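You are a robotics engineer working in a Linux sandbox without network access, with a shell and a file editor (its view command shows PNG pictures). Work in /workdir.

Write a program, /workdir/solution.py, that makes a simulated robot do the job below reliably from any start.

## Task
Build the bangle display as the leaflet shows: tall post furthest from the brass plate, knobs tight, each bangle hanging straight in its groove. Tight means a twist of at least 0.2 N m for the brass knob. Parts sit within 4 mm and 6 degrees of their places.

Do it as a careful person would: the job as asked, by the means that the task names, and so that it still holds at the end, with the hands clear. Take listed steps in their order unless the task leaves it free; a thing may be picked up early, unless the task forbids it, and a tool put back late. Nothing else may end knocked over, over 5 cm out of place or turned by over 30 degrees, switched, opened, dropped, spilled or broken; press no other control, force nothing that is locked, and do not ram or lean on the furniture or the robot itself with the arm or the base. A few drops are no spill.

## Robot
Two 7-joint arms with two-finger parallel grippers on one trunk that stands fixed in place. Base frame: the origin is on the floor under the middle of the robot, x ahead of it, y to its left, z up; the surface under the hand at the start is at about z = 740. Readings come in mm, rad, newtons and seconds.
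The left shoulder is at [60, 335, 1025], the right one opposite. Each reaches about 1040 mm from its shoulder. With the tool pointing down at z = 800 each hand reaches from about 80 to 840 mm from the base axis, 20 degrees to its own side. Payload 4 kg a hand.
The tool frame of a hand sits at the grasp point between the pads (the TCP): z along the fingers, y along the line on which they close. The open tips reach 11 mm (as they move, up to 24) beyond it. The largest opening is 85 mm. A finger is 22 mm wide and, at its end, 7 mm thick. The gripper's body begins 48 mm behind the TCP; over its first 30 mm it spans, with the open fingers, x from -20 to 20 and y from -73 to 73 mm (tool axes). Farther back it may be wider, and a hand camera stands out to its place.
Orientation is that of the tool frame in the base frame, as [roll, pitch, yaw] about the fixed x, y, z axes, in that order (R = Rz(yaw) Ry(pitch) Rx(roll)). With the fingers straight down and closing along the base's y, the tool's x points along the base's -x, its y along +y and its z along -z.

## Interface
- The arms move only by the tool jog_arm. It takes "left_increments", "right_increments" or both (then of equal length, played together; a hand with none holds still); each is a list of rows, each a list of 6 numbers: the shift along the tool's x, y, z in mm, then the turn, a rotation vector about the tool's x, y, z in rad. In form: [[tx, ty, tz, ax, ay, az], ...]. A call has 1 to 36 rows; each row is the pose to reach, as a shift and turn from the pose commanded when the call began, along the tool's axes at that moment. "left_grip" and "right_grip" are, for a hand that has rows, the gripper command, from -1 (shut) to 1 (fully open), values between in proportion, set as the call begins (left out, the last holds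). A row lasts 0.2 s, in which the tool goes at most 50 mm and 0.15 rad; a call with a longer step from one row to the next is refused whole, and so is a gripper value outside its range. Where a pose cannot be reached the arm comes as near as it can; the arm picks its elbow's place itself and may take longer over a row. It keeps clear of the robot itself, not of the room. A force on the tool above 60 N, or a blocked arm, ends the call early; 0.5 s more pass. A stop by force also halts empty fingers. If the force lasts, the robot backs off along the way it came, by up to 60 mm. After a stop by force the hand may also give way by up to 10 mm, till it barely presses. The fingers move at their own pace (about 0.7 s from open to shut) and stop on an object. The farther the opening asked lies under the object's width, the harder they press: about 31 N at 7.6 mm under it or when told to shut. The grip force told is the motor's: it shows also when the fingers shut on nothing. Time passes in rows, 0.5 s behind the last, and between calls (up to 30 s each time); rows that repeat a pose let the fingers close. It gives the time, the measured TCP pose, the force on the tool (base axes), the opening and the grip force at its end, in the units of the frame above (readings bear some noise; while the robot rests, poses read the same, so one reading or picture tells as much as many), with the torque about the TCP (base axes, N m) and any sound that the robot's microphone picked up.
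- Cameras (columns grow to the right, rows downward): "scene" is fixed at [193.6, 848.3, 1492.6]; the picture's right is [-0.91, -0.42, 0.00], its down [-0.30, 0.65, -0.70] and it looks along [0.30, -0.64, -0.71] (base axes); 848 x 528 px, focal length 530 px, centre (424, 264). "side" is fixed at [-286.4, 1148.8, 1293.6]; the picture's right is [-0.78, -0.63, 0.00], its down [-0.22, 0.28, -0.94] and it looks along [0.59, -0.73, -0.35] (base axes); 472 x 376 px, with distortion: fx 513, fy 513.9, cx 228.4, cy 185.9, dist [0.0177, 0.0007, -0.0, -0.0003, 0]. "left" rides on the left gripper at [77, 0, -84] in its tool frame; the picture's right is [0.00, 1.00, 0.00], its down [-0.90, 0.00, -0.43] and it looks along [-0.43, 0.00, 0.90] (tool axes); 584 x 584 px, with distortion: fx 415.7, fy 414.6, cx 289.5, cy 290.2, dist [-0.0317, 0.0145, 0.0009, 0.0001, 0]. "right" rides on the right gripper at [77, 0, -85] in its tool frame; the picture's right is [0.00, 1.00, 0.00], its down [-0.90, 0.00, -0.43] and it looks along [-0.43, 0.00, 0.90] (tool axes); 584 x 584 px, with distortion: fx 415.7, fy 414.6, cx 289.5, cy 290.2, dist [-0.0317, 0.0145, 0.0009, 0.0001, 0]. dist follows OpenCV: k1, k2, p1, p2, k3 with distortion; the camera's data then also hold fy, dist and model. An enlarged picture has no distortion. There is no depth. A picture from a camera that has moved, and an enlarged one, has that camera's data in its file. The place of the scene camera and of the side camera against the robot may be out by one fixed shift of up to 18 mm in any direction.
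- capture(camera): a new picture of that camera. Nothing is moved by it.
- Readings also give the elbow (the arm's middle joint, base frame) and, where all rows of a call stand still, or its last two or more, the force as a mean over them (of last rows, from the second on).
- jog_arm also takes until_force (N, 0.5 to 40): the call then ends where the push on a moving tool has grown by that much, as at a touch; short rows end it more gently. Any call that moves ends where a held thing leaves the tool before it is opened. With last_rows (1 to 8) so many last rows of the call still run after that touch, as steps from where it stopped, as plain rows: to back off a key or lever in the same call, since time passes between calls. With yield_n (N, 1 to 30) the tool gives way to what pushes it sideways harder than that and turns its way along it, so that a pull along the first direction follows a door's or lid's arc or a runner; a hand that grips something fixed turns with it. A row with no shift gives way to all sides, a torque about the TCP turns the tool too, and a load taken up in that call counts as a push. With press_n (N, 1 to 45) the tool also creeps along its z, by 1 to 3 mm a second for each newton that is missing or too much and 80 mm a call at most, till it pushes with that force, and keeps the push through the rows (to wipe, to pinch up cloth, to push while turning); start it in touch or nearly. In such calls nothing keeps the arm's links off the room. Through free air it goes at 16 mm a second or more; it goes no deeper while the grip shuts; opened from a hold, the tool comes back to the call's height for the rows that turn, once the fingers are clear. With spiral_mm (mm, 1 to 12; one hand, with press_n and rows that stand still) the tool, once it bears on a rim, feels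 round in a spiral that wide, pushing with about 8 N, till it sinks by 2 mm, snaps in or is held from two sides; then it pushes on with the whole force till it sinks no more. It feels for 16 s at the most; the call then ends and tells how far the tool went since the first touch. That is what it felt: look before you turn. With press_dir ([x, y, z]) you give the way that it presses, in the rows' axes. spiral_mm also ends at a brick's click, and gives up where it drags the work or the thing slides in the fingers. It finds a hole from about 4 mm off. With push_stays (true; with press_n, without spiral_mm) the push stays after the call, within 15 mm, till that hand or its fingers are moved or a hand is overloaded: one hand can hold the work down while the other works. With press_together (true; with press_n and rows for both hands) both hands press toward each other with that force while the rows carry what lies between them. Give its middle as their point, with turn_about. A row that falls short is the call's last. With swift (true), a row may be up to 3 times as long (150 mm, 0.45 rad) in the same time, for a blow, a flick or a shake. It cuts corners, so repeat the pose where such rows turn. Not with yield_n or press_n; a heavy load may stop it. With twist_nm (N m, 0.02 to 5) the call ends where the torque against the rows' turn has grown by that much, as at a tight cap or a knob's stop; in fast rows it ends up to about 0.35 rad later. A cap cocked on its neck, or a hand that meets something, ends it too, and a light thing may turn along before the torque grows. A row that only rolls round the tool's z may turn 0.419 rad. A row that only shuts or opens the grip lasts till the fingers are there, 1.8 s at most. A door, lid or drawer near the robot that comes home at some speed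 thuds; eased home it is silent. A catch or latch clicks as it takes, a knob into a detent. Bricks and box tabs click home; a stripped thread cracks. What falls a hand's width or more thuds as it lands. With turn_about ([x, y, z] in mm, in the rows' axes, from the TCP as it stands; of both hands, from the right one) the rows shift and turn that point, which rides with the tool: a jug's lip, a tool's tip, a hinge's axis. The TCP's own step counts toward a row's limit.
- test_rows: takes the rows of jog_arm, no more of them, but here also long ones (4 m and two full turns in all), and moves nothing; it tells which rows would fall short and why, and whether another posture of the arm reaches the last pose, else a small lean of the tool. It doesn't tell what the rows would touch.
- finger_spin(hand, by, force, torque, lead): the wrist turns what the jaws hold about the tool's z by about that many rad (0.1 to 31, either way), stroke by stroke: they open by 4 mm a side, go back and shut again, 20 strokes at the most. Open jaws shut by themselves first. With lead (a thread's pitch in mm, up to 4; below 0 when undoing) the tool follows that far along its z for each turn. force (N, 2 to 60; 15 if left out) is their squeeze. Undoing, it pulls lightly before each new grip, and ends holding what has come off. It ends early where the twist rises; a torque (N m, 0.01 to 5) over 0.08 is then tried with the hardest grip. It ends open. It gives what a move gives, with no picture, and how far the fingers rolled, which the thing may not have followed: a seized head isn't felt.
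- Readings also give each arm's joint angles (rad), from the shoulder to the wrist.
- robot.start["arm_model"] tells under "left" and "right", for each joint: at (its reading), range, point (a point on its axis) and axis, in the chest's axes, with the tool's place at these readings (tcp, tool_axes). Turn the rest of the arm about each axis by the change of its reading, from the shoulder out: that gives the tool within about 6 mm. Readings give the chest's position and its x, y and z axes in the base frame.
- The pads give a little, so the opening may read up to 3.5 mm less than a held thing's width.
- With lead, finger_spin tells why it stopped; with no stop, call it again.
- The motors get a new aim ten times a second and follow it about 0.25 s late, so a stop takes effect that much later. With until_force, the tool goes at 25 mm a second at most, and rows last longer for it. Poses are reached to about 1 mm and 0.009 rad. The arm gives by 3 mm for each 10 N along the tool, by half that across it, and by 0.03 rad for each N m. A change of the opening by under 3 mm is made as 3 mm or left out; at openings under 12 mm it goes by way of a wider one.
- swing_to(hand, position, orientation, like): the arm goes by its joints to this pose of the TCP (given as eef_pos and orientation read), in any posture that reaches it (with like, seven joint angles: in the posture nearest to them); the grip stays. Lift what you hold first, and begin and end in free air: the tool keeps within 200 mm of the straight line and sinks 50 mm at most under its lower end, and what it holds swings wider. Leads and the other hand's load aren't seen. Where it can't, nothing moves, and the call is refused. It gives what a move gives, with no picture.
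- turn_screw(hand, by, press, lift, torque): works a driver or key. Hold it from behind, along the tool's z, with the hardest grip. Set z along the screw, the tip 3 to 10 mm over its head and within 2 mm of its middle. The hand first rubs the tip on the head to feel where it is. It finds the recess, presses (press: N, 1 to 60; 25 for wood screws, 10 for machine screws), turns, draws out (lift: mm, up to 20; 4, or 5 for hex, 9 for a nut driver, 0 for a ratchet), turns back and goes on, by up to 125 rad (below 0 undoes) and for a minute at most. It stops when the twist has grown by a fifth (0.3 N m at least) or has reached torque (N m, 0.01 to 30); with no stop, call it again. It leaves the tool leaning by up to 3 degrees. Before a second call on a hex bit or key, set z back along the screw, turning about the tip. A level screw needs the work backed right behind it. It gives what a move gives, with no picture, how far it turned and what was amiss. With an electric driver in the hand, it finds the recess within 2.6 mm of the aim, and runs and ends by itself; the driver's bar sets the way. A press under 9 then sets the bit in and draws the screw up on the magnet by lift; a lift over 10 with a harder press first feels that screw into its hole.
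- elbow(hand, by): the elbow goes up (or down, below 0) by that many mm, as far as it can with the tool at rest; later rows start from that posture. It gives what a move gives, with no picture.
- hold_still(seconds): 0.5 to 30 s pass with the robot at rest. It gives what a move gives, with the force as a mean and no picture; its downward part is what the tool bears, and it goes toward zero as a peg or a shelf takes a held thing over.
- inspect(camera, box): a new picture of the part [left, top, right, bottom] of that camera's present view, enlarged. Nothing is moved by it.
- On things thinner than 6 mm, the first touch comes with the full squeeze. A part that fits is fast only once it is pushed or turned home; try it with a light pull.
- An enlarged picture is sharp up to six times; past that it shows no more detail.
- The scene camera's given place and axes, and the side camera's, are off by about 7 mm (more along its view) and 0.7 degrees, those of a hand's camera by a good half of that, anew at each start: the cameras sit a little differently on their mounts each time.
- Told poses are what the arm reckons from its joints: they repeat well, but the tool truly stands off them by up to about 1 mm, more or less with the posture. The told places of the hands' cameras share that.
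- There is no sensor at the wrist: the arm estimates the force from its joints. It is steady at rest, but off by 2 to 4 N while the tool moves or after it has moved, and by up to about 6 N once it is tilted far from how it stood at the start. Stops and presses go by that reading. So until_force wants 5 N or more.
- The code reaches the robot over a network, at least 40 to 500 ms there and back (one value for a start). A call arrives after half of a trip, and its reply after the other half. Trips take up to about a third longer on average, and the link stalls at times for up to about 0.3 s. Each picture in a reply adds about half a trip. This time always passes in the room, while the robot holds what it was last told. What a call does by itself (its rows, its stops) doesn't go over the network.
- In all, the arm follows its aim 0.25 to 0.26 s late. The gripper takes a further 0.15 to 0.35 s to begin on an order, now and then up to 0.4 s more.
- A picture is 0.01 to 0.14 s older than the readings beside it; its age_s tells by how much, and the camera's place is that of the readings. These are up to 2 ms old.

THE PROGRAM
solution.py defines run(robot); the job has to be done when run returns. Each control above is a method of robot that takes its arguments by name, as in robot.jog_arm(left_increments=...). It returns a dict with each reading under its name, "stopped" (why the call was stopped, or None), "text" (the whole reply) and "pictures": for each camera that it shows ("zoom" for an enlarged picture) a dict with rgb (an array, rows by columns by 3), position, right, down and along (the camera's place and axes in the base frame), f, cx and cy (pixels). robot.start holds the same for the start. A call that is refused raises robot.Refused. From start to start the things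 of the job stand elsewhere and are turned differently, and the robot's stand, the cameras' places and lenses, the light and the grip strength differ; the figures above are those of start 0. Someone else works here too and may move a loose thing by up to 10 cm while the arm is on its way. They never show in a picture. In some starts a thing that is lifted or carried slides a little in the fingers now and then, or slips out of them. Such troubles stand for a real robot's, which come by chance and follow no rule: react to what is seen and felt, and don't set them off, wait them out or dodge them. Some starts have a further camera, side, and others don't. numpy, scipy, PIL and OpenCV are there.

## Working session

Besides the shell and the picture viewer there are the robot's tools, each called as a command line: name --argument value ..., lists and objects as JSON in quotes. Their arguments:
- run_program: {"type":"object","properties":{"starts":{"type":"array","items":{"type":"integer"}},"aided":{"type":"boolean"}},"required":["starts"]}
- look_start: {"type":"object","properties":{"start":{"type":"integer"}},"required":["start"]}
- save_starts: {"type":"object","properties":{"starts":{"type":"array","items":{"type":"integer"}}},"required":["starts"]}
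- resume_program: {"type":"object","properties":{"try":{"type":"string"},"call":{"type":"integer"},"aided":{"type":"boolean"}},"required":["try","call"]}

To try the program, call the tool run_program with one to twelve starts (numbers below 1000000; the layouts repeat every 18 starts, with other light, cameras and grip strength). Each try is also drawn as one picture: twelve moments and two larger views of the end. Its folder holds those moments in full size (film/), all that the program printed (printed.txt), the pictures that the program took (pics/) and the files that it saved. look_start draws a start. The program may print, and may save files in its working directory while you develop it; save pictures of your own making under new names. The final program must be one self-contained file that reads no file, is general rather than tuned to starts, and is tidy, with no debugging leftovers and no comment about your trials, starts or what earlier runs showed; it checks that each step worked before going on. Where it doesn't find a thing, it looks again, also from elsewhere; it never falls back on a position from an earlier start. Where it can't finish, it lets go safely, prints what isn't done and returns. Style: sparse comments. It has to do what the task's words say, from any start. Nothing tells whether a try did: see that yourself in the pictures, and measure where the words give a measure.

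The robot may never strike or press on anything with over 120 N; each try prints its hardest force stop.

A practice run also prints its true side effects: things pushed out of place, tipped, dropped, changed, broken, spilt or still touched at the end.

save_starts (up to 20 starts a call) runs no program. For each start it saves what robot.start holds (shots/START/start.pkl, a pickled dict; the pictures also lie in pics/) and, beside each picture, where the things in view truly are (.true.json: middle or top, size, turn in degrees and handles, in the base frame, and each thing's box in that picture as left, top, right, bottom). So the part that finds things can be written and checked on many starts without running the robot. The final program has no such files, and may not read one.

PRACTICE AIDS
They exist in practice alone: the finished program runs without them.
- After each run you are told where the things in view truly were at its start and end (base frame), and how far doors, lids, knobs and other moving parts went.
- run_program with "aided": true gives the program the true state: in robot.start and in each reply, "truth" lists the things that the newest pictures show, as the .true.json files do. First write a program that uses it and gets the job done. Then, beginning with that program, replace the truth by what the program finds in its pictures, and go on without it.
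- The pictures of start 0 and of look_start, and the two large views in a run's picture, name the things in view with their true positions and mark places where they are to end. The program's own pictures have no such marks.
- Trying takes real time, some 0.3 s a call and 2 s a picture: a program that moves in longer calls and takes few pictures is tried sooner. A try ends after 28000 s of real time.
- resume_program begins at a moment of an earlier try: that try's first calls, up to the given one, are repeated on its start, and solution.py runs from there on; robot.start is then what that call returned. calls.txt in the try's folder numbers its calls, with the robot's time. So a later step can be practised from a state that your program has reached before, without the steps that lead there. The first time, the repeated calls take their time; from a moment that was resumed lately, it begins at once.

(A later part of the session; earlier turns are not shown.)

View /tmp/m0.png

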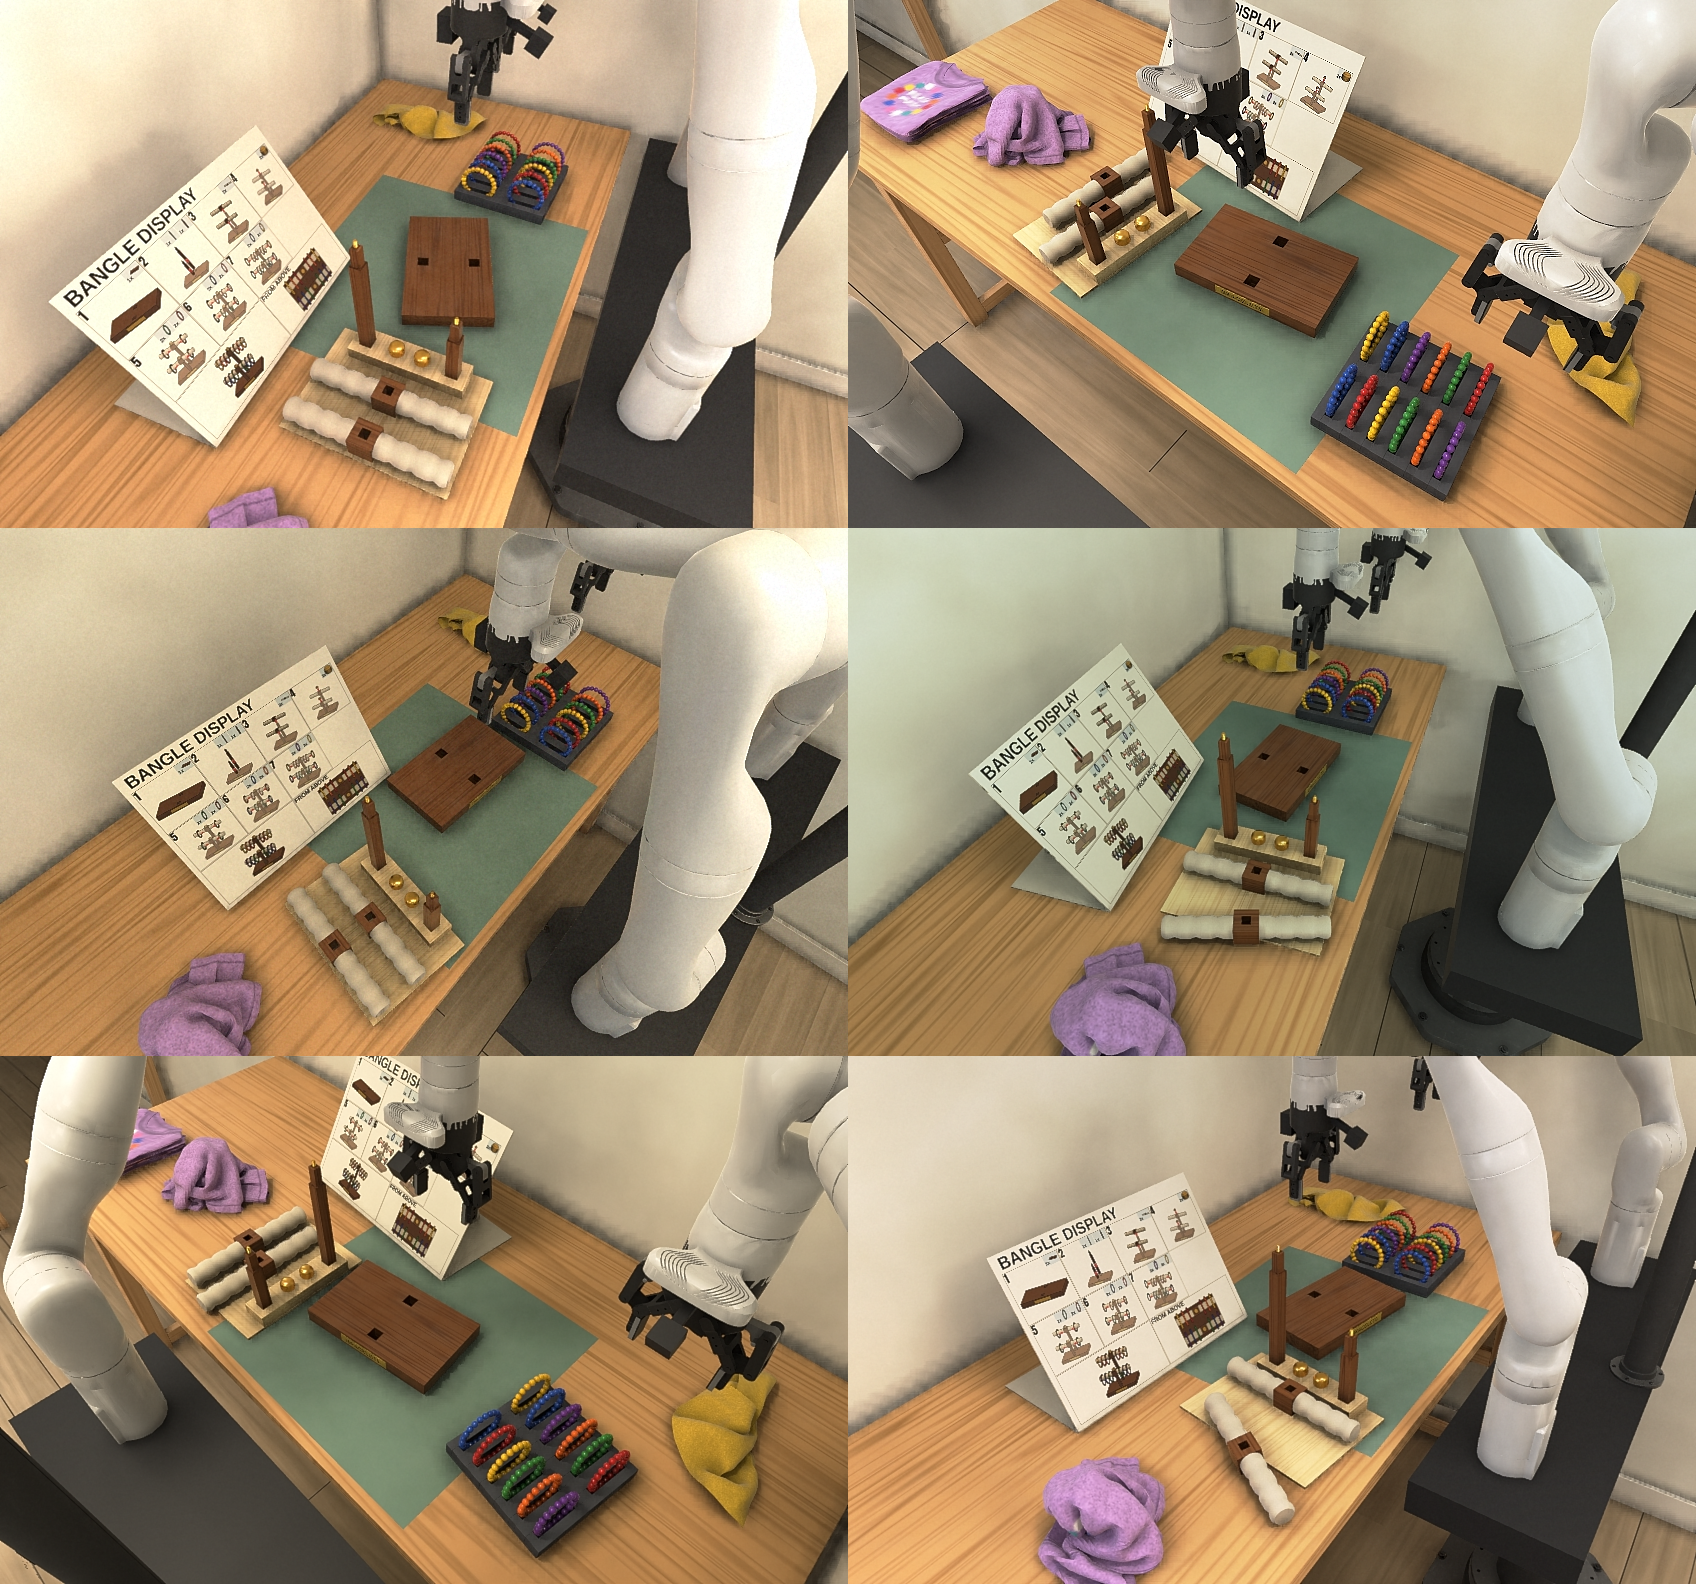

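View /tmp/m1.png

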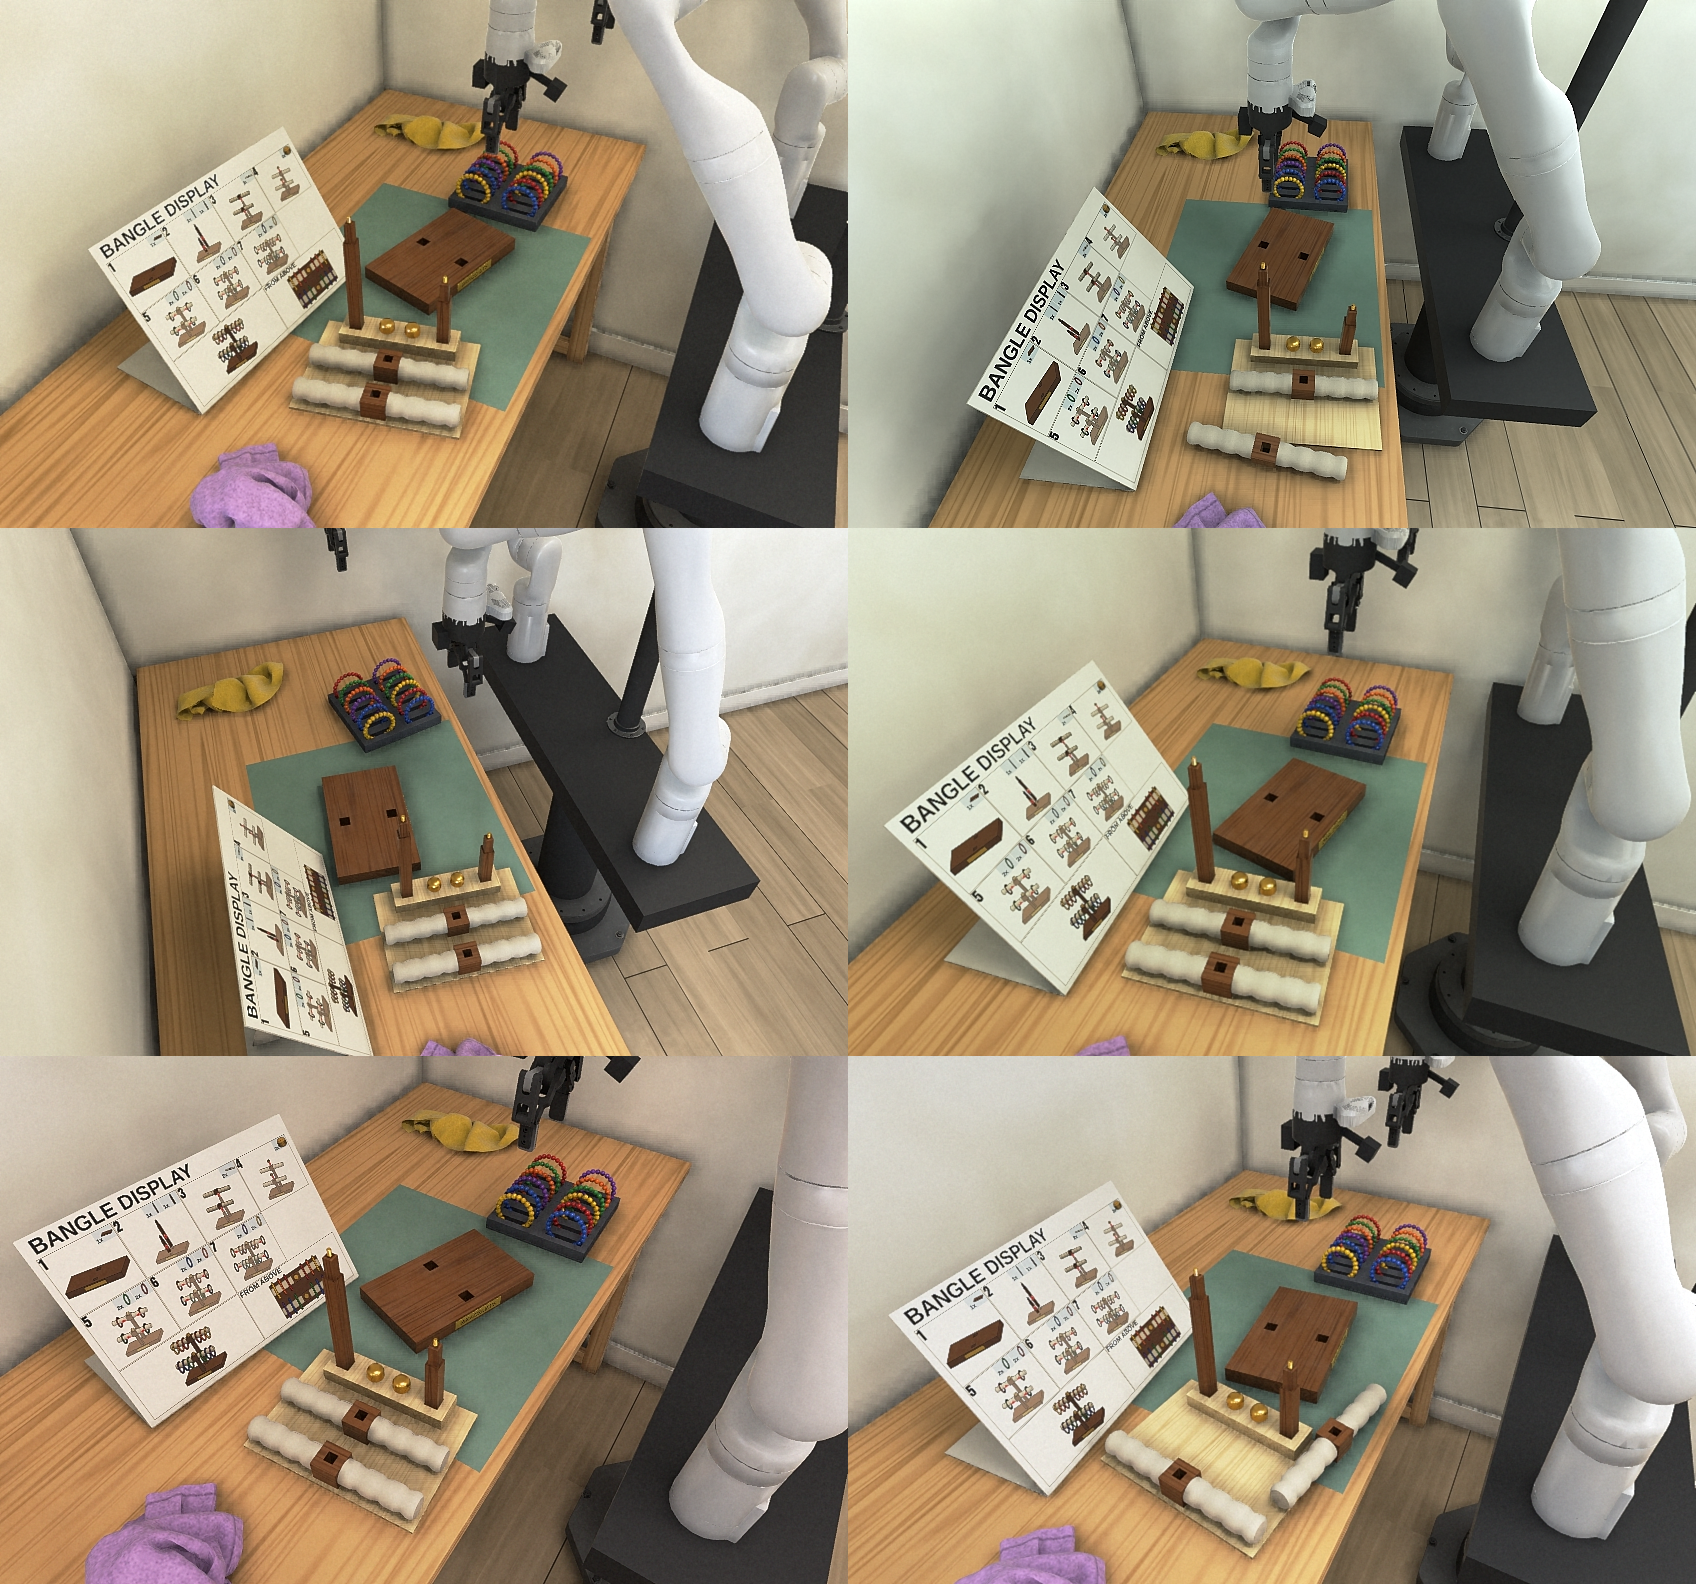

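View /tmp/m2.png

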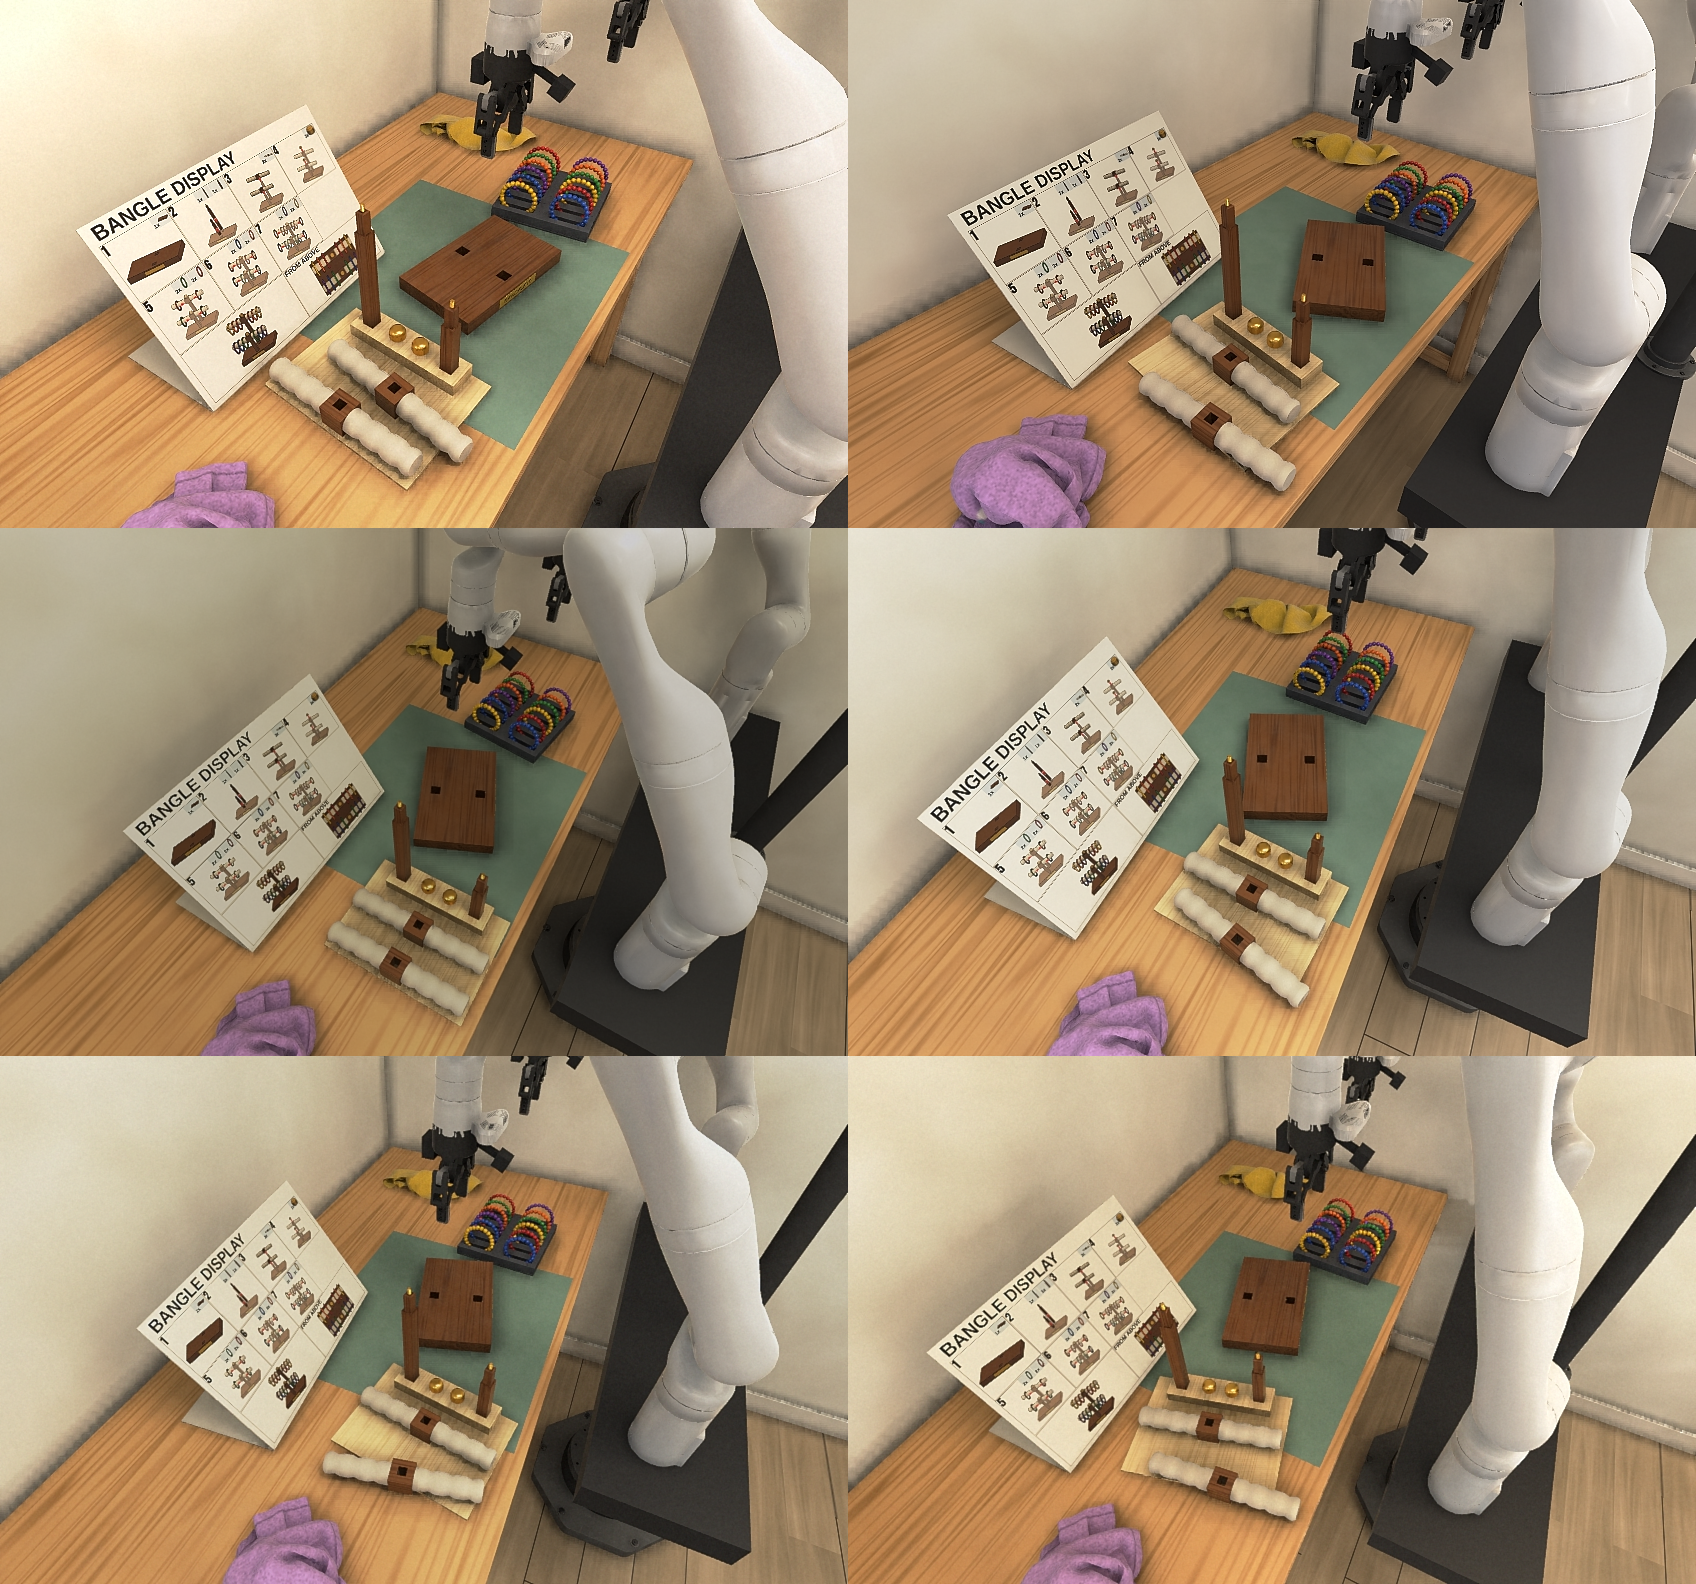

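```bash
cd /workdir; cat > solution.py <<'EOF'
import numpy as np, pickle
from scipy.spatial.transform import Rotation as Rot
from PIL import Image
def run(robot):
    def z(cam, box, name):
        r = robot.inspect(camera=cam, box=box)
        p = r['pictures']['zoom']
        Image.fromarray(p['rgb']).save(name + '.png')
        print(name, {k: v for k, v in p.items() if k != 'rgb'}, p['rgb'].shape)
        return r
    r = z('scene', [130, 100, 430, 380], 'a0')
    print(r['text'])
    print(r.keys())
    z('scene', [230, 190, 330, 270], 'a1')
    z('scene', [330, 260, 430, 340], 'a2')
    r = robot.jog_arm(left_increments=[[0, 0, -10*i, 0, 0, 0] for i in range(1, 5)])
    print(r['text'], list(r['pictures']))
    print({k: v for k, v in r.items() if k not in ('pictures', 'text')})
    r = robot.test_rows(left_increments=[[0, 0, -100, 0, 0, 0], [-500, 0, 0, 0, 0, 0], [0,0,0,0,0,3]])
    print(r)
    print([m for m in dir(robot) if not m.startswith('_')])
EOF
```

```text
(no output)
```

run_program --starts '[5]'

```text
start 5: the program ran to its end; ended at 4 s after 5 calls; force stops 0; side effects: none; picture: runs/002_start5/film.png
truly, at the start (base frame, mm): display plinth middle [477.0, 149.0, 755.0], turned -101.0 degrees; short post middle [314.0, 382.0, 828.0], turned -98.0 degrees; velvet bar middle [379.0, 569.0, 762.0], turned -30.0 degrees; green chunky bangle middle [400.0, -133.0, 786.0], turned -90.0 degrees; green chunky bangle middle [503.0, -165.0, 786.0], turned -90.0 degrees; blue chunky bangle middle [504.0, -69.0, 786.0], turned -90.0 degrees; blue chunky bangle middle [400.0, -38.0, 786.0], turned -90.0 degrees; purple chunky bangle middle [399.0, -197.0, 786.0], turned -90.0 degrees; purple chunky bangle middle [504.0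, -102.0, 786.0], turned -90.0 degrees; tall post middle [463.0, 362.0, 873.0], turned -98.0 degrees; velvet bar middle [394.0, 425.0, 764.0], turned 173.0 degrees; red chunky bangle middle [400.0, -70.0, 786.0], turned -90.0 degrees; red chunky bangle middle [503.0, -197.0, 786.0], turned -90.0 degrees; orange chunky bangle middle [504.0, -134.0, 786.0], turned -90.0 degrees; orange chunky bangle middle [399.0, -165.0, 786.0], turned -90.0 degrees; yellow chunky bangle middle [504.0, -37.0, 786.0], turned -90.0 degrees
truly, at the end (base frame, mm): display plinth middle [477.0, 149.0, 755.0], turned -101.0 degrees; short post middle [314.0, 382.0, 828.0], turned -98.0 degrees; velvet bar middle [379.0, 569.0, 762.0], turned -30.0 degrees; green chunky bangle middle [400.0, -133.0, 786.0], turned -90.0 degrees; green chunky bangle middle [503.0, -165.0, 786.0], turned -90.0 degrees; blue chunky bangle middle [504.0, -69.0, 786.0], turned -90.0 degrees; blue chunky bangle middle [400.0, -38.0, 786.0], turned -90.0 degrees; purple chunky bangle middle [399.0, -197.0, 786.0], turned -90.0 degrees; purple chunky bangle middle [504.0, -102.0, 786.0], turned -90.0 degrees; tall post middle [463.0, 362.0, 873.0], turned -98.0 degrees; velvet bar middle [394.0, 425.0, 764.0], turned 173.0 degrees; red chunky bangle middle [400.0, -70.0, 786.0], turned -90.0 degrees; red chunky bangle middle [503.0, -197.0, 786.0], turned -90.0 degrees; orange chunky bangle middle [504.0, -134.0, 786.0], turned -90.0 degrees; orange chunky bangle middle [399.0, -165.0, 786.0], turned -90.0 degrees; yellow chunky bangle middle [504.0, -37.0, 786.0], turned -90.0 degrees
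ray([-0.8239, -0.5668,  0.    ]), 'down': array([-0.309 ,  0.4492, -0.8383]), 'along': array([ 0.4751, -0.6906, -0.5452]), 'f': 4787.2, 'cx': 1374.4, 'cy': 488.4, 'age_s': 0.126} (528, 848, 3)
a2 {'position': array([-111.5, 1193.9, 1530.6]), 'right': array([-0.8239, -0.5668,  0.    ]), 'down': array([-0.309 ,  0.4492, -0.8383]), 'along': array([ 0.4751, -0.6906, -0.5452]), 'f': 4787.2, 'cx': 714.4, 'cy': 26.4, 'age_s': 0.119} (528, 848, 3)
clock: 3.9
left_eef_pos: [503.8, 202.3, 1069.9]
left_orientation: [-3.14, 0.002, 3.141]
left_contact_force: [-0.1, -1.0, -0.4]
left_ft_torque: [0.01, -0.1, -0.1]
left_opening: 85.3
left_gripper_force: 0.1
left_joint angles: [-0.134, 0.438, -0.658, 1.316, 0.262, 1.473, 2.637]
left_elbow: [232.1, 360.0, 1408.0]
right_eef_pos: [489.6, -236.9, 1069.9]
right_orientation: [3.14, 0.002, -3.141]
right_contact_force: [0.0, -0.3, -0.3]
right_ft_torque: [0.01, 0.03, 0.05]
right_opening: 85.3
right_gripper_force: 0.0
right_joint angles: [-0.403, 0.469, -0.99, 1.386, 0.389, 1.489, 2.576]
right_elbow: [228.0, -411.1, 1402.0]
left joints allow a turn about the tool's z of: [1.047, -6.109]
chest position: [0.1, -0.1, 1024.7]
chest axes: [[1.0, 0.0, 0.0], [0.0, 1.0, 0.0], [0.0, 0.0, 1.0]] []
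{'stopped': None, 'clock': 3.9, 'left_eef_pos': [503.8, 202.3, 1069.9], 'left_orientation': [-3.14, 0.002, 3.141], 'left_contact_force': [-0.1, -1.0, -0.4], 'left_ft_torque': [0.01, -0.1, -0.1], 'left_opening': 85.3, 'left_gripper_force': 0.1, 'left_joint angles': [-0.134, 0.438, -0.658, 1.316, 0.262, 1.473, 2.637], 'left_elbow': [232.1, 360.0, 1408.0], 'right_eef_pos': [489.6, -236.9, 1069.9], 'right_orientation': [3.14, 0.002, -3.141], 'right_contact_force': [0.0, -0.3, -0.3], 'right_ft_torque': [0.01, 0.03, 0.05], 'right_opening': 85.3, 'right_gripper_force': 0.0, 'right_joint angles': [-0.403, 0.469, -0.99, 1.386, 0.389, 1.489, 2.576], 'right_elbow': [228.0, -411.1, 1402.0], "left joints allow a turn about the tool's z of": [1.047, -6.109], 'chest position': [0.1, -0.1, 1024.7], 'chest axes': [[1.0, 0.0, 0.0], [0.0, 1.0, 0.0], [0.0, 0.0, 1.0]]}
{'stopped': None, 'text': 'left hand would fall short: row 2, 3 (row 2: joint 6 at its end (1 is at the shoulder); short by 371.0 mm and 0.0 rad; another posture of the arm reaches the last pose)', 'left hand would fall short': 'row 2, 3 (row 2: joint 6 at its end (1 is at the shoulder); short by 371.0 mm and 0.0 rad; another posture of the arm reaches the last pose)', 'pictures': {}}
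['Refused', 'start']
```

```bash
cd /workdir; ls -R runs/002_start5; cat runs/002_start5/printed.txt | head -8; cat runs/002_start5/calls.txt
```

```text
runs/002_start5:
a0.png
a1.png
a2.png
calls.txt
film
film.png
pics
printed.txt
solution.py

runs/002_start5/film:
00_0s.png
01_0s.png
02_0s.png
03_0s.png
04_0s.png
05_0s.png
06_4s.png
07_4s.png
08_4s.png
09_4s.png
10_4s.png
11_4s.png

runs/002_start5/pics:
000_left.json
000_left.png
000_right.json
000_right.png
000_scene.json
000_scene.png
000_side.json
000_side.png
001_zoom.json
001_zoom.png
002_zoom.json
002_zoom.png
003_zoom.json
003_zoom.png
a0 {'position': array([-111.5, 1193.9, 1530.6]), 'right': array([-0.8239, -0.5668,  0.    ]), 'down': array([-0.309 ,  0.4492, -0.8383]), 'along': array([ 0.4751, -0.6906, -0.5452]), 'f': 1367.8, 'cx': 695.5, 'cy': 309.3, 'age_s': 0.097} (528, 848, 3)
1.89 times; it has an f, cx and cy of its own
dict_keys(['stopped', 'text', '1.89 times; it has an f, cx and cy of its own', 'pictures'])
a1 {'position': array([-111.5, 1193.9, 1530.6]), 'right': array([-0.8239, -0.5668,  0.    ]), 'down': array([-0.309 ,  0.4492, -0.8383]), 'along': array([ 0.4751, -0.6906, -0.5452]), 'f': 4787.2, 'cx': 1374.4, 'cy': 488.4, 'age_s': 0.126} (528, 848, 3)
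a2 {'position': array([-111.5, 1193.9, 1530.6]), 'right': array([-0.8239, -0.5668,  0.    ]), 'down': array([-0.309 ,  0.4492, -0.8383]), 'along': array([ 0.4751, -0.6906, -0.5452]), 'f': 4787.2, 'cx': 714.4, 'cy': 26.4, 'age_s': 0.119} (528, 848, 3)
clock: 3.9
left_eef_pos: [503.8, 202.3, 1069.9]
left_orientation: [-3.14, 0.002, 3.141]
1 0.2 s inspect
2 1.0 s inspect
3 1.8 s inspect
4 3.9 s jog_arm
5 4.3 s test_rows
```

View /workdir/runs/002_start5/a0.png

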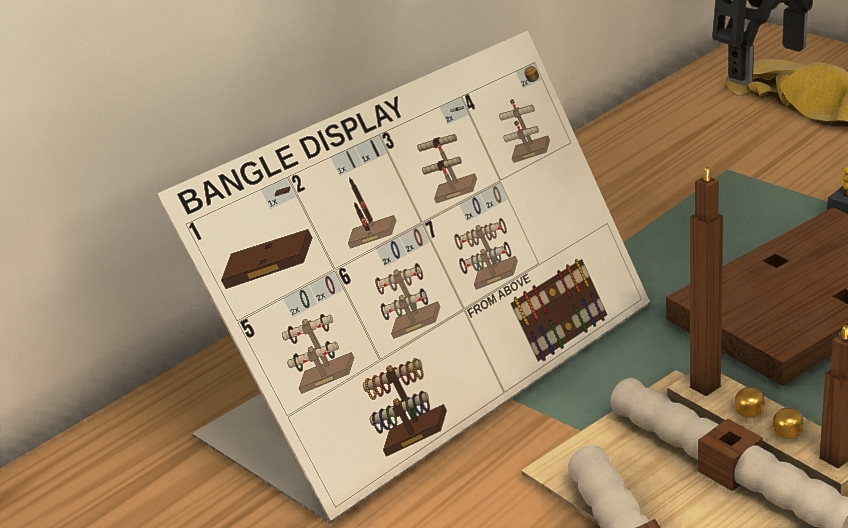

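View /workdir/runs/002_start5/a2.png

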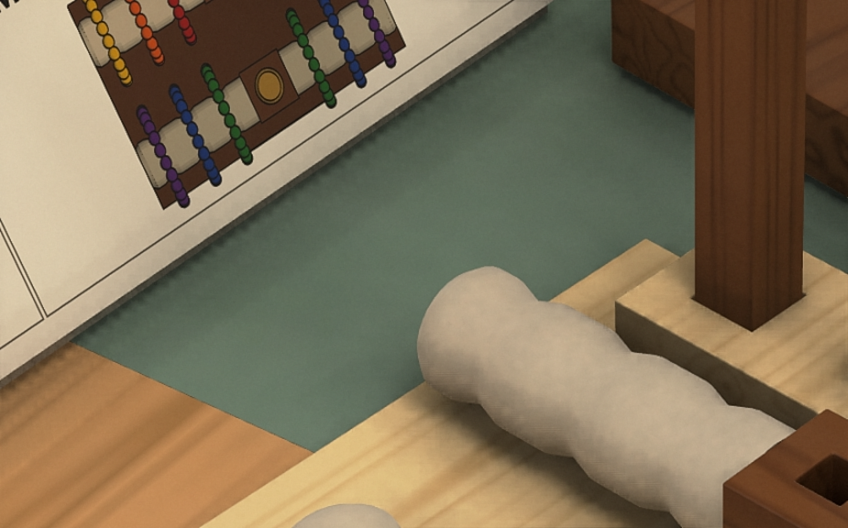

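View /workdir/runs/002_start5/film.png

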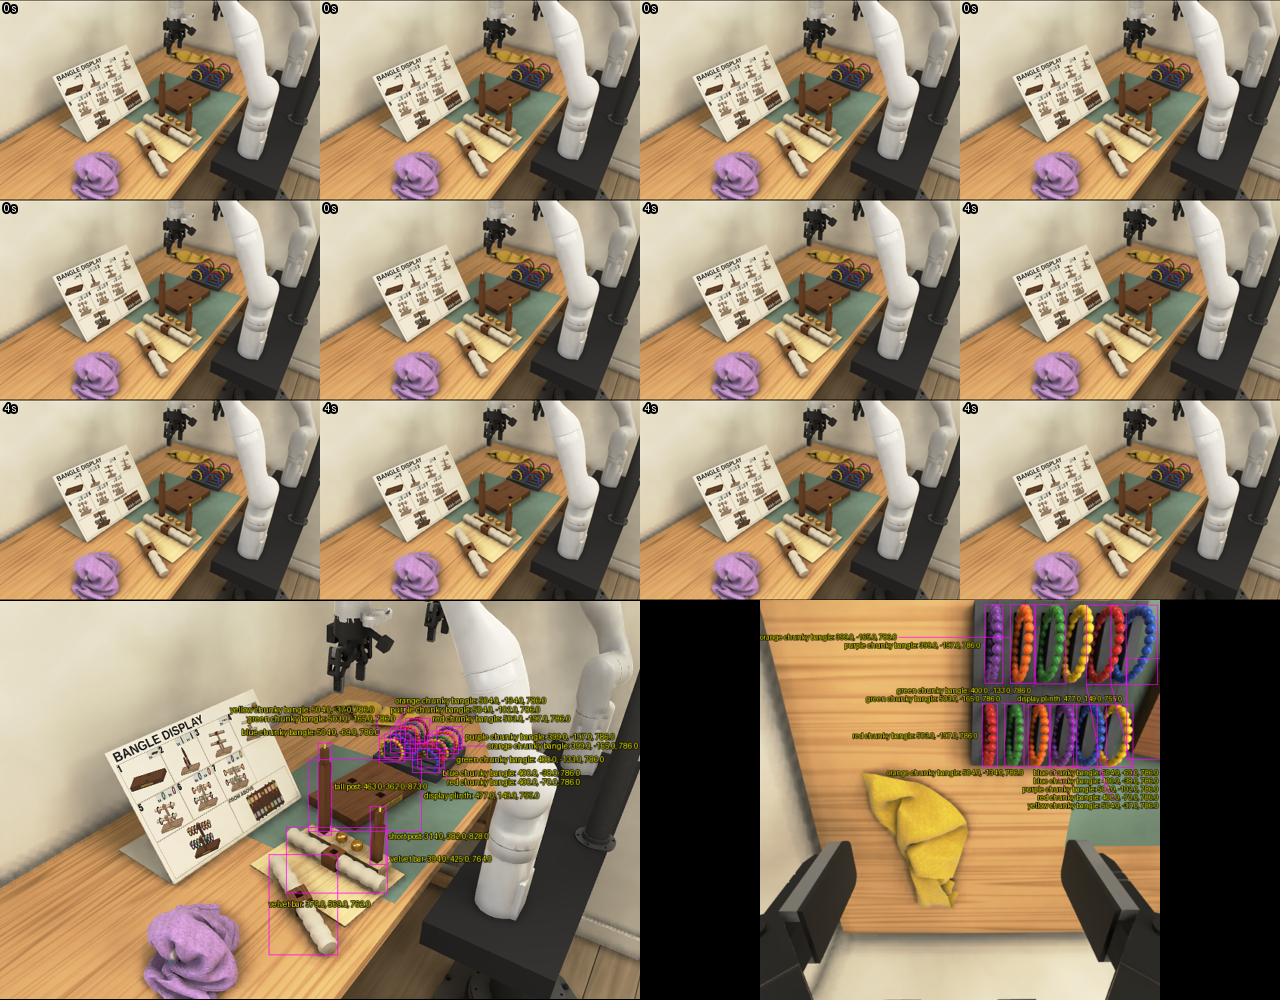

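View /workdir/runs/002_start5/a1.png

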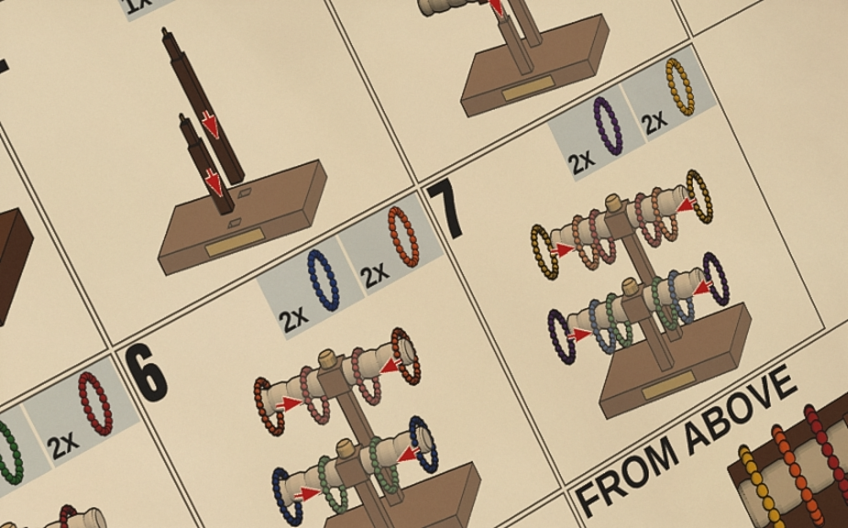

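```bash
mkdir -p /workdir/dev; cd /workdir/dev; cat > x0.py <<'EOF'
import numpy as np, cv2
from scipy.spatial.transform import Rotation as Rot
def Rz(a): return Rot.from_euler('z', a).as_matrix()
def Ry(a): return Rot.from_euler('y', a).as_matrix()
def Rx(a): return Rot.from_euler('x', a).as_matrix()
DOWN = np.diag([-1., 1, -1])
D = np.radians
class X:
    def __init__(s, robot):
        s.robot = robot; s.r = robot.start
    def pose(s, h):
        return np.array(s.r[h+'_eef_pos']), Rot.from_euler('xyz', s.r[h+'_orientation']).as_matrix()
    def go(s, h, p, R=None, step=45, grip=None, hold=1, **kw):
        p0, R0 = s.pose(h)
        if R is None: R = R0
        d = R0.T @ (np.array(p, float) - p0); w = Rot.from_matrix(R0.T @ R).as_rotvec()
        n = int(max(1, np.ceil(np.linalg.norm(d)/step), np.ceil(np.linalg.norm(w)/0.14)))
        rows = [[float(x) for x in np.r_[d, w]*min(1, (i+1)/n)] for i in range(n+hold)]
        a = {h+'_increments': rows}
        if grip is not None: a[h+'_grip'] = grip
        s.r = s.robot.jog_arm(**a, **kw)
        p1, R1 = s.pose(h)
        print('go', h, np.round(p,1), 'err', np.round(p1-p, 1), np.round(Rot.from_matrix(R.T@R1).as_rotvec(), 3), s.r['stopped'], s.r[h+'_joint angles'], s.r[h+'_contact_force'], s.r[h+'_opening'])
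        return s.r
    def cap(s, c):
        r = s.robot.capture(camera=c)
        return r['pictures'][c]
    def zoom(s, c, P, half):
        pic = s.robot.capture(camera=c)['pictures'][c] if c in ('left', 'right') else s.robot.start['pictures'][c]
        q = np.array(P) - pic['position']
        u = pic['cx'] + pic['f']*q@pic['right']/(q@pic['along']); v = pic['cy'] + pic['f']*q@pic['down']/(q@pic['along'])
        return s.robot.inspect(camera=c, box=[int(u-half), int(v-half), int(u+half), int(v+half)])
    def look(s, h, target, dist, yaw=0, pitch=0):
        # pitch: angle of camera axis from straight down
        R = Rz(yaw) @ Ry(-(pitch - D(25.45))) @ DOWN
        al = R @ np.array([-0.4297, 0, 0.9029])
        p = np.array(target) - al*dist - R @ np.array([77, 0, -84.])
        s.go(h, p, R, hold=2)
        return s.cap(h)
EOF
cat x0.py > ../solution.py; cat >> ../solution.py <<'EOF'
def run(robot):
    x = X(robot)
    x.go('right', [400, -300, 1100])
    x.look('left', [450,183,770], 350, 0, D(10))
    x.look('left', [450,183,770], 220, 0, D(10))
    x.go('left', [400, 250, 1100], DOWN)
    x.look('left', [425,470,770], 450, 0, D(10))
    x.look('left', [425,520,770], 230, 0, D(25))
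    x.go('left', [400, 480, 1100], DOWN)
    x.look('left', [425,405,790], 260, D(-90), D(40))
    x.zoom('left', [425,405,780], 60)
    x.zoom('left', [351,404,890], 60)
    x.go('left', [400, 480, 1100], DOWN)
    x.look('left', [760,470,880], 400, 0, D(55))
    x.go('left', [400, 300, 1100], DOWN)
    x.look('right', [420,-130,800], 280, 0, D(10))
    x.go('right', [420,-200,1050], DOWN)
    x.look('right', [420,-130,800], 220, D(60), D(45))
    x.go('right', [420,-250,1100], DOWN)
    x.go('left', [450, 183, 950], DOWN)
    x.look('right', [450,183,1010], 330, D(90), D(85))
    x.go('left', [450, 183, 950], Rz(D(-90))@DOWN)
    x.cap('right')
    for g in (0.2, -0.3, -1):
        x.go('left', [450, 183, 950], Rz(D(-90))@DOWN, grip=g, hold=5)
        x.cap('right'); x.cap('left')
EOF
```

```text
(no output)
```

run_program --starts '[0]'

```text
start 0: the program ran to its end; ended at 52 s after 41 calls; force stops 0; side effects: none; picture: runs/003_start0/film.png
truly, at the start (base frame, mm): display plinth middle [450.0, 183.0, 755.0], turned -68.0 degrees; short post middle [351.0, 404.0, 828.0], turned -89.0 degrees; velvet bar middle [425.0, 554.0, 764.0], turned 1.0 degrees; green chunky bangle middle [368.0, -141.0, 786.0], turned -92.0 degrees; green chunky bangle middle [471.0, -177.0, 786.0], turned -92.0 degrees; blue chunky bangle middle [475.0, -81.0, 786.0], turned -92.0 degrees; blue chunky bangle middle [372.0, -47.0, 786.0], turned -92.0 degrees; purple chunky bangle middle [366.0, -205.0, 786.0], turned -92.0 degrees; purple chunky bangle middle [473.0, -114.0, 786.0], turned -92.0 degrees; tall post middle [501.0, 405.0, 873.0], turned -89.0 degrees; velvet bar middle [426.0, 479.0, 764.0], turned 1.0 degrees; red chunky bangle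 middle [371.0, -79.0, 786.0], turned -92.0 degrees; red chunky bangle middle [470.0, -209.0, 786.0], turned -92.0 degrees; orange chunky bangle middle [472.0, -146.0, 786.0], turned -92.0 degrees; orange chunky bangle middle [367.0, -173.0, 786.0], turned -92.0 degrees; yellow chunky bangle middle [476.0, -49.0, 786.0], turned -92.0 degrees
truly, at the end (base frame, mm): display plinth middle [450.0, 183.0, 755.0], turned -68.0 degrees; short post middle [351.0, 404.0, 828.0], turned -89.0 degrees; velvet bar middle [425.0, 554.0, 764.0], turned 1.0 degrees; green chunky bangle middle [368.0, -141.0, 786.0], turned -92.0 degrees; green chunky bangle middle [471.0, -177.0, 786.0], turned -92.0 degrees; blue chunky bangle middle [475.0, -81.0, 786.0], turned -92.0 degrees; blue chunky bangle middle [372.0, -47.0, 786.0], turned -92.0 degrees; purple chunky bangle middle [366.0, -205.0, 786.0], turned -92.0 degrees; purple chunky bangle middle [473.0, -114.0, 786.0], turned -92.0 degrees; tall post middle [501.0, 405.0, 873.0], turned -89.0 degrees; velvet bar middle [426.0, 479.0, 764.0], turned 1.0 degrees; red chunky bangle middle [371.0, -79.0, 786.0], turned -92.0 degrees; red chunky bangle middle [470.0, -209.0, 786.0], turned -92.0 degrees; orange chunky bangle middle [472.0, -146.0, 786.0], turned -92.0 degrees; orange chunky bangle middle [367.0, -173.0, 786.0], turned -92.0 degrees; yellow chunky bangle middle [476.0, -49.0, 786.0], turned -92.0 degrees
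96] [0.5, -0.7, -0.8] 85.1
go left [425.  476.5 927.2] err [-12.2   1.6  89.5] [-0.107  0.102 -0.813] None [-1.124, 1.306, -2.251, 1.702, 1.098, 2.049, 3.058] [0.9, -1.1, 0.4] 85.1
go left [ 400  480 1100] err [-0.3 -0.4  0.4] [-0.004  0.007  0.004] None [-1.257, 0.833, -1.916, 1.503, 0.817, 1.878, 2.644] [0.7, -0.8, -0.2] 85.1
go left [ 540.8  470.  1074.3] err [ 0.5  0.2 -0.2] [ 0.001  0.001 -0.001] None [-1.274, 0.948, -1.939, 1.719, 1.187, 1.358, 2.499] [-0.1, -0.8, -1.4] 85.1
go left [ 400  300 1100] err [ 0.1 -0.1  0.2] [-0.004 -0.007 -0.004] None [-0.922, 0.665, -1.841, 1.592, 0.653, 1.717, 2.26] [0.9, -0.5, -0.6] 85.1
go right [ 423.2 -130.   974.3] err [-0.2  0.6  0.5] [ 0.001  0.002 -0.002] None [-0.082, 0.653, -0.876, 1.454, 0.307, 1.459, 2.342] [-1.7, 1.0, -1.5] 85.1
go right [ 420 -200 1050] err [-0.4 -0.2  0. ] [ 0.002 -0.005  0.002] None [-0.384, 0.312, -0.972, 1.618, 0.269, 1.347, 2.517] [-1.4, -0.2, -0.3] 85.1
go right [ 392.6 -177.5  902.2] err [ 8.2 -3.  58.2] [0.095 0.111 0.311] stopped in row 7 (right hand): the arm was blocked (upper arm on something outside); the commanded pose is now the measured one [-0.686, 0.372, -1.309, 2.042, 0.457, 0.81, 3.014] [-0.9, -1.3, -0.4] 85.1
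go right [ 420 -250 1100] err [-16.   56.9 -93.1] [-0.043 -0.17  -0.533] stopped in row 4 (right hand): the arm was blocked (upper arm on something outside); the commanded pose is now the measured one [-0.749, 0.349, -1.405, 1.902, 0.424, 1.038, 2.868] [-2.2, 0.3, -1.5] 85.1
go left [450 183 950] err [-0.4 -0.4  0.3] [-0.    -0.002  0.002] None [-0.436, 0.817, -1.44, 1.723, 0.831, 1.372, 1.986] [1.3, -2.0, -0.2] 85.1
go right [ 450.   -34.3 1062.6] err [ -44.8 -151.7  -53.4] [0.588 0.763 0.827] stopped in row 2 (right hand): the arm was blocked (upper arm on something outside); the commanded pose is now the measured one [-0.775, 0.326, -1.408, 1.913, 0.384, 0.993, 2.95] [-0.7, -0.2, 0.7] 85.1
go left [450 183 950] err [-1.1 -0.4 -0.3] [-0.007 -0.002 -0.077] None [-0.283, 1.384, -2.103, 1.737, 1.274, 2.049, 3.058] [1.3, -0.8, -0.5] 85.1
go left [450 183 950] err [-2.3 -0.9 -0.1] [-0.008  0.002 -0.069] None [-0.279, 1.381, -2.101, 1.74, 1.271, 2.049, 3.06] [0.9, -1.0, -1.0] 51.2
go left [450 183 950] err [-3.2 -1.3 -1.1] [-0.008  0.002 -0.069] None [-0.279, 1.382, -2.101, 1.744, 1.271, 2.047, 3.056] [0.7, -0.9, -0.4] 29.1
go left [450 183 950] err [-4.4 -1.6 -1.2] [-0.007  0.001 -0.061] None [-0.279, 1.382, -2.101, 1.745, 1.269, 2.047, 3.061] [1.2, -0.6, -0.3] 0.0
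```

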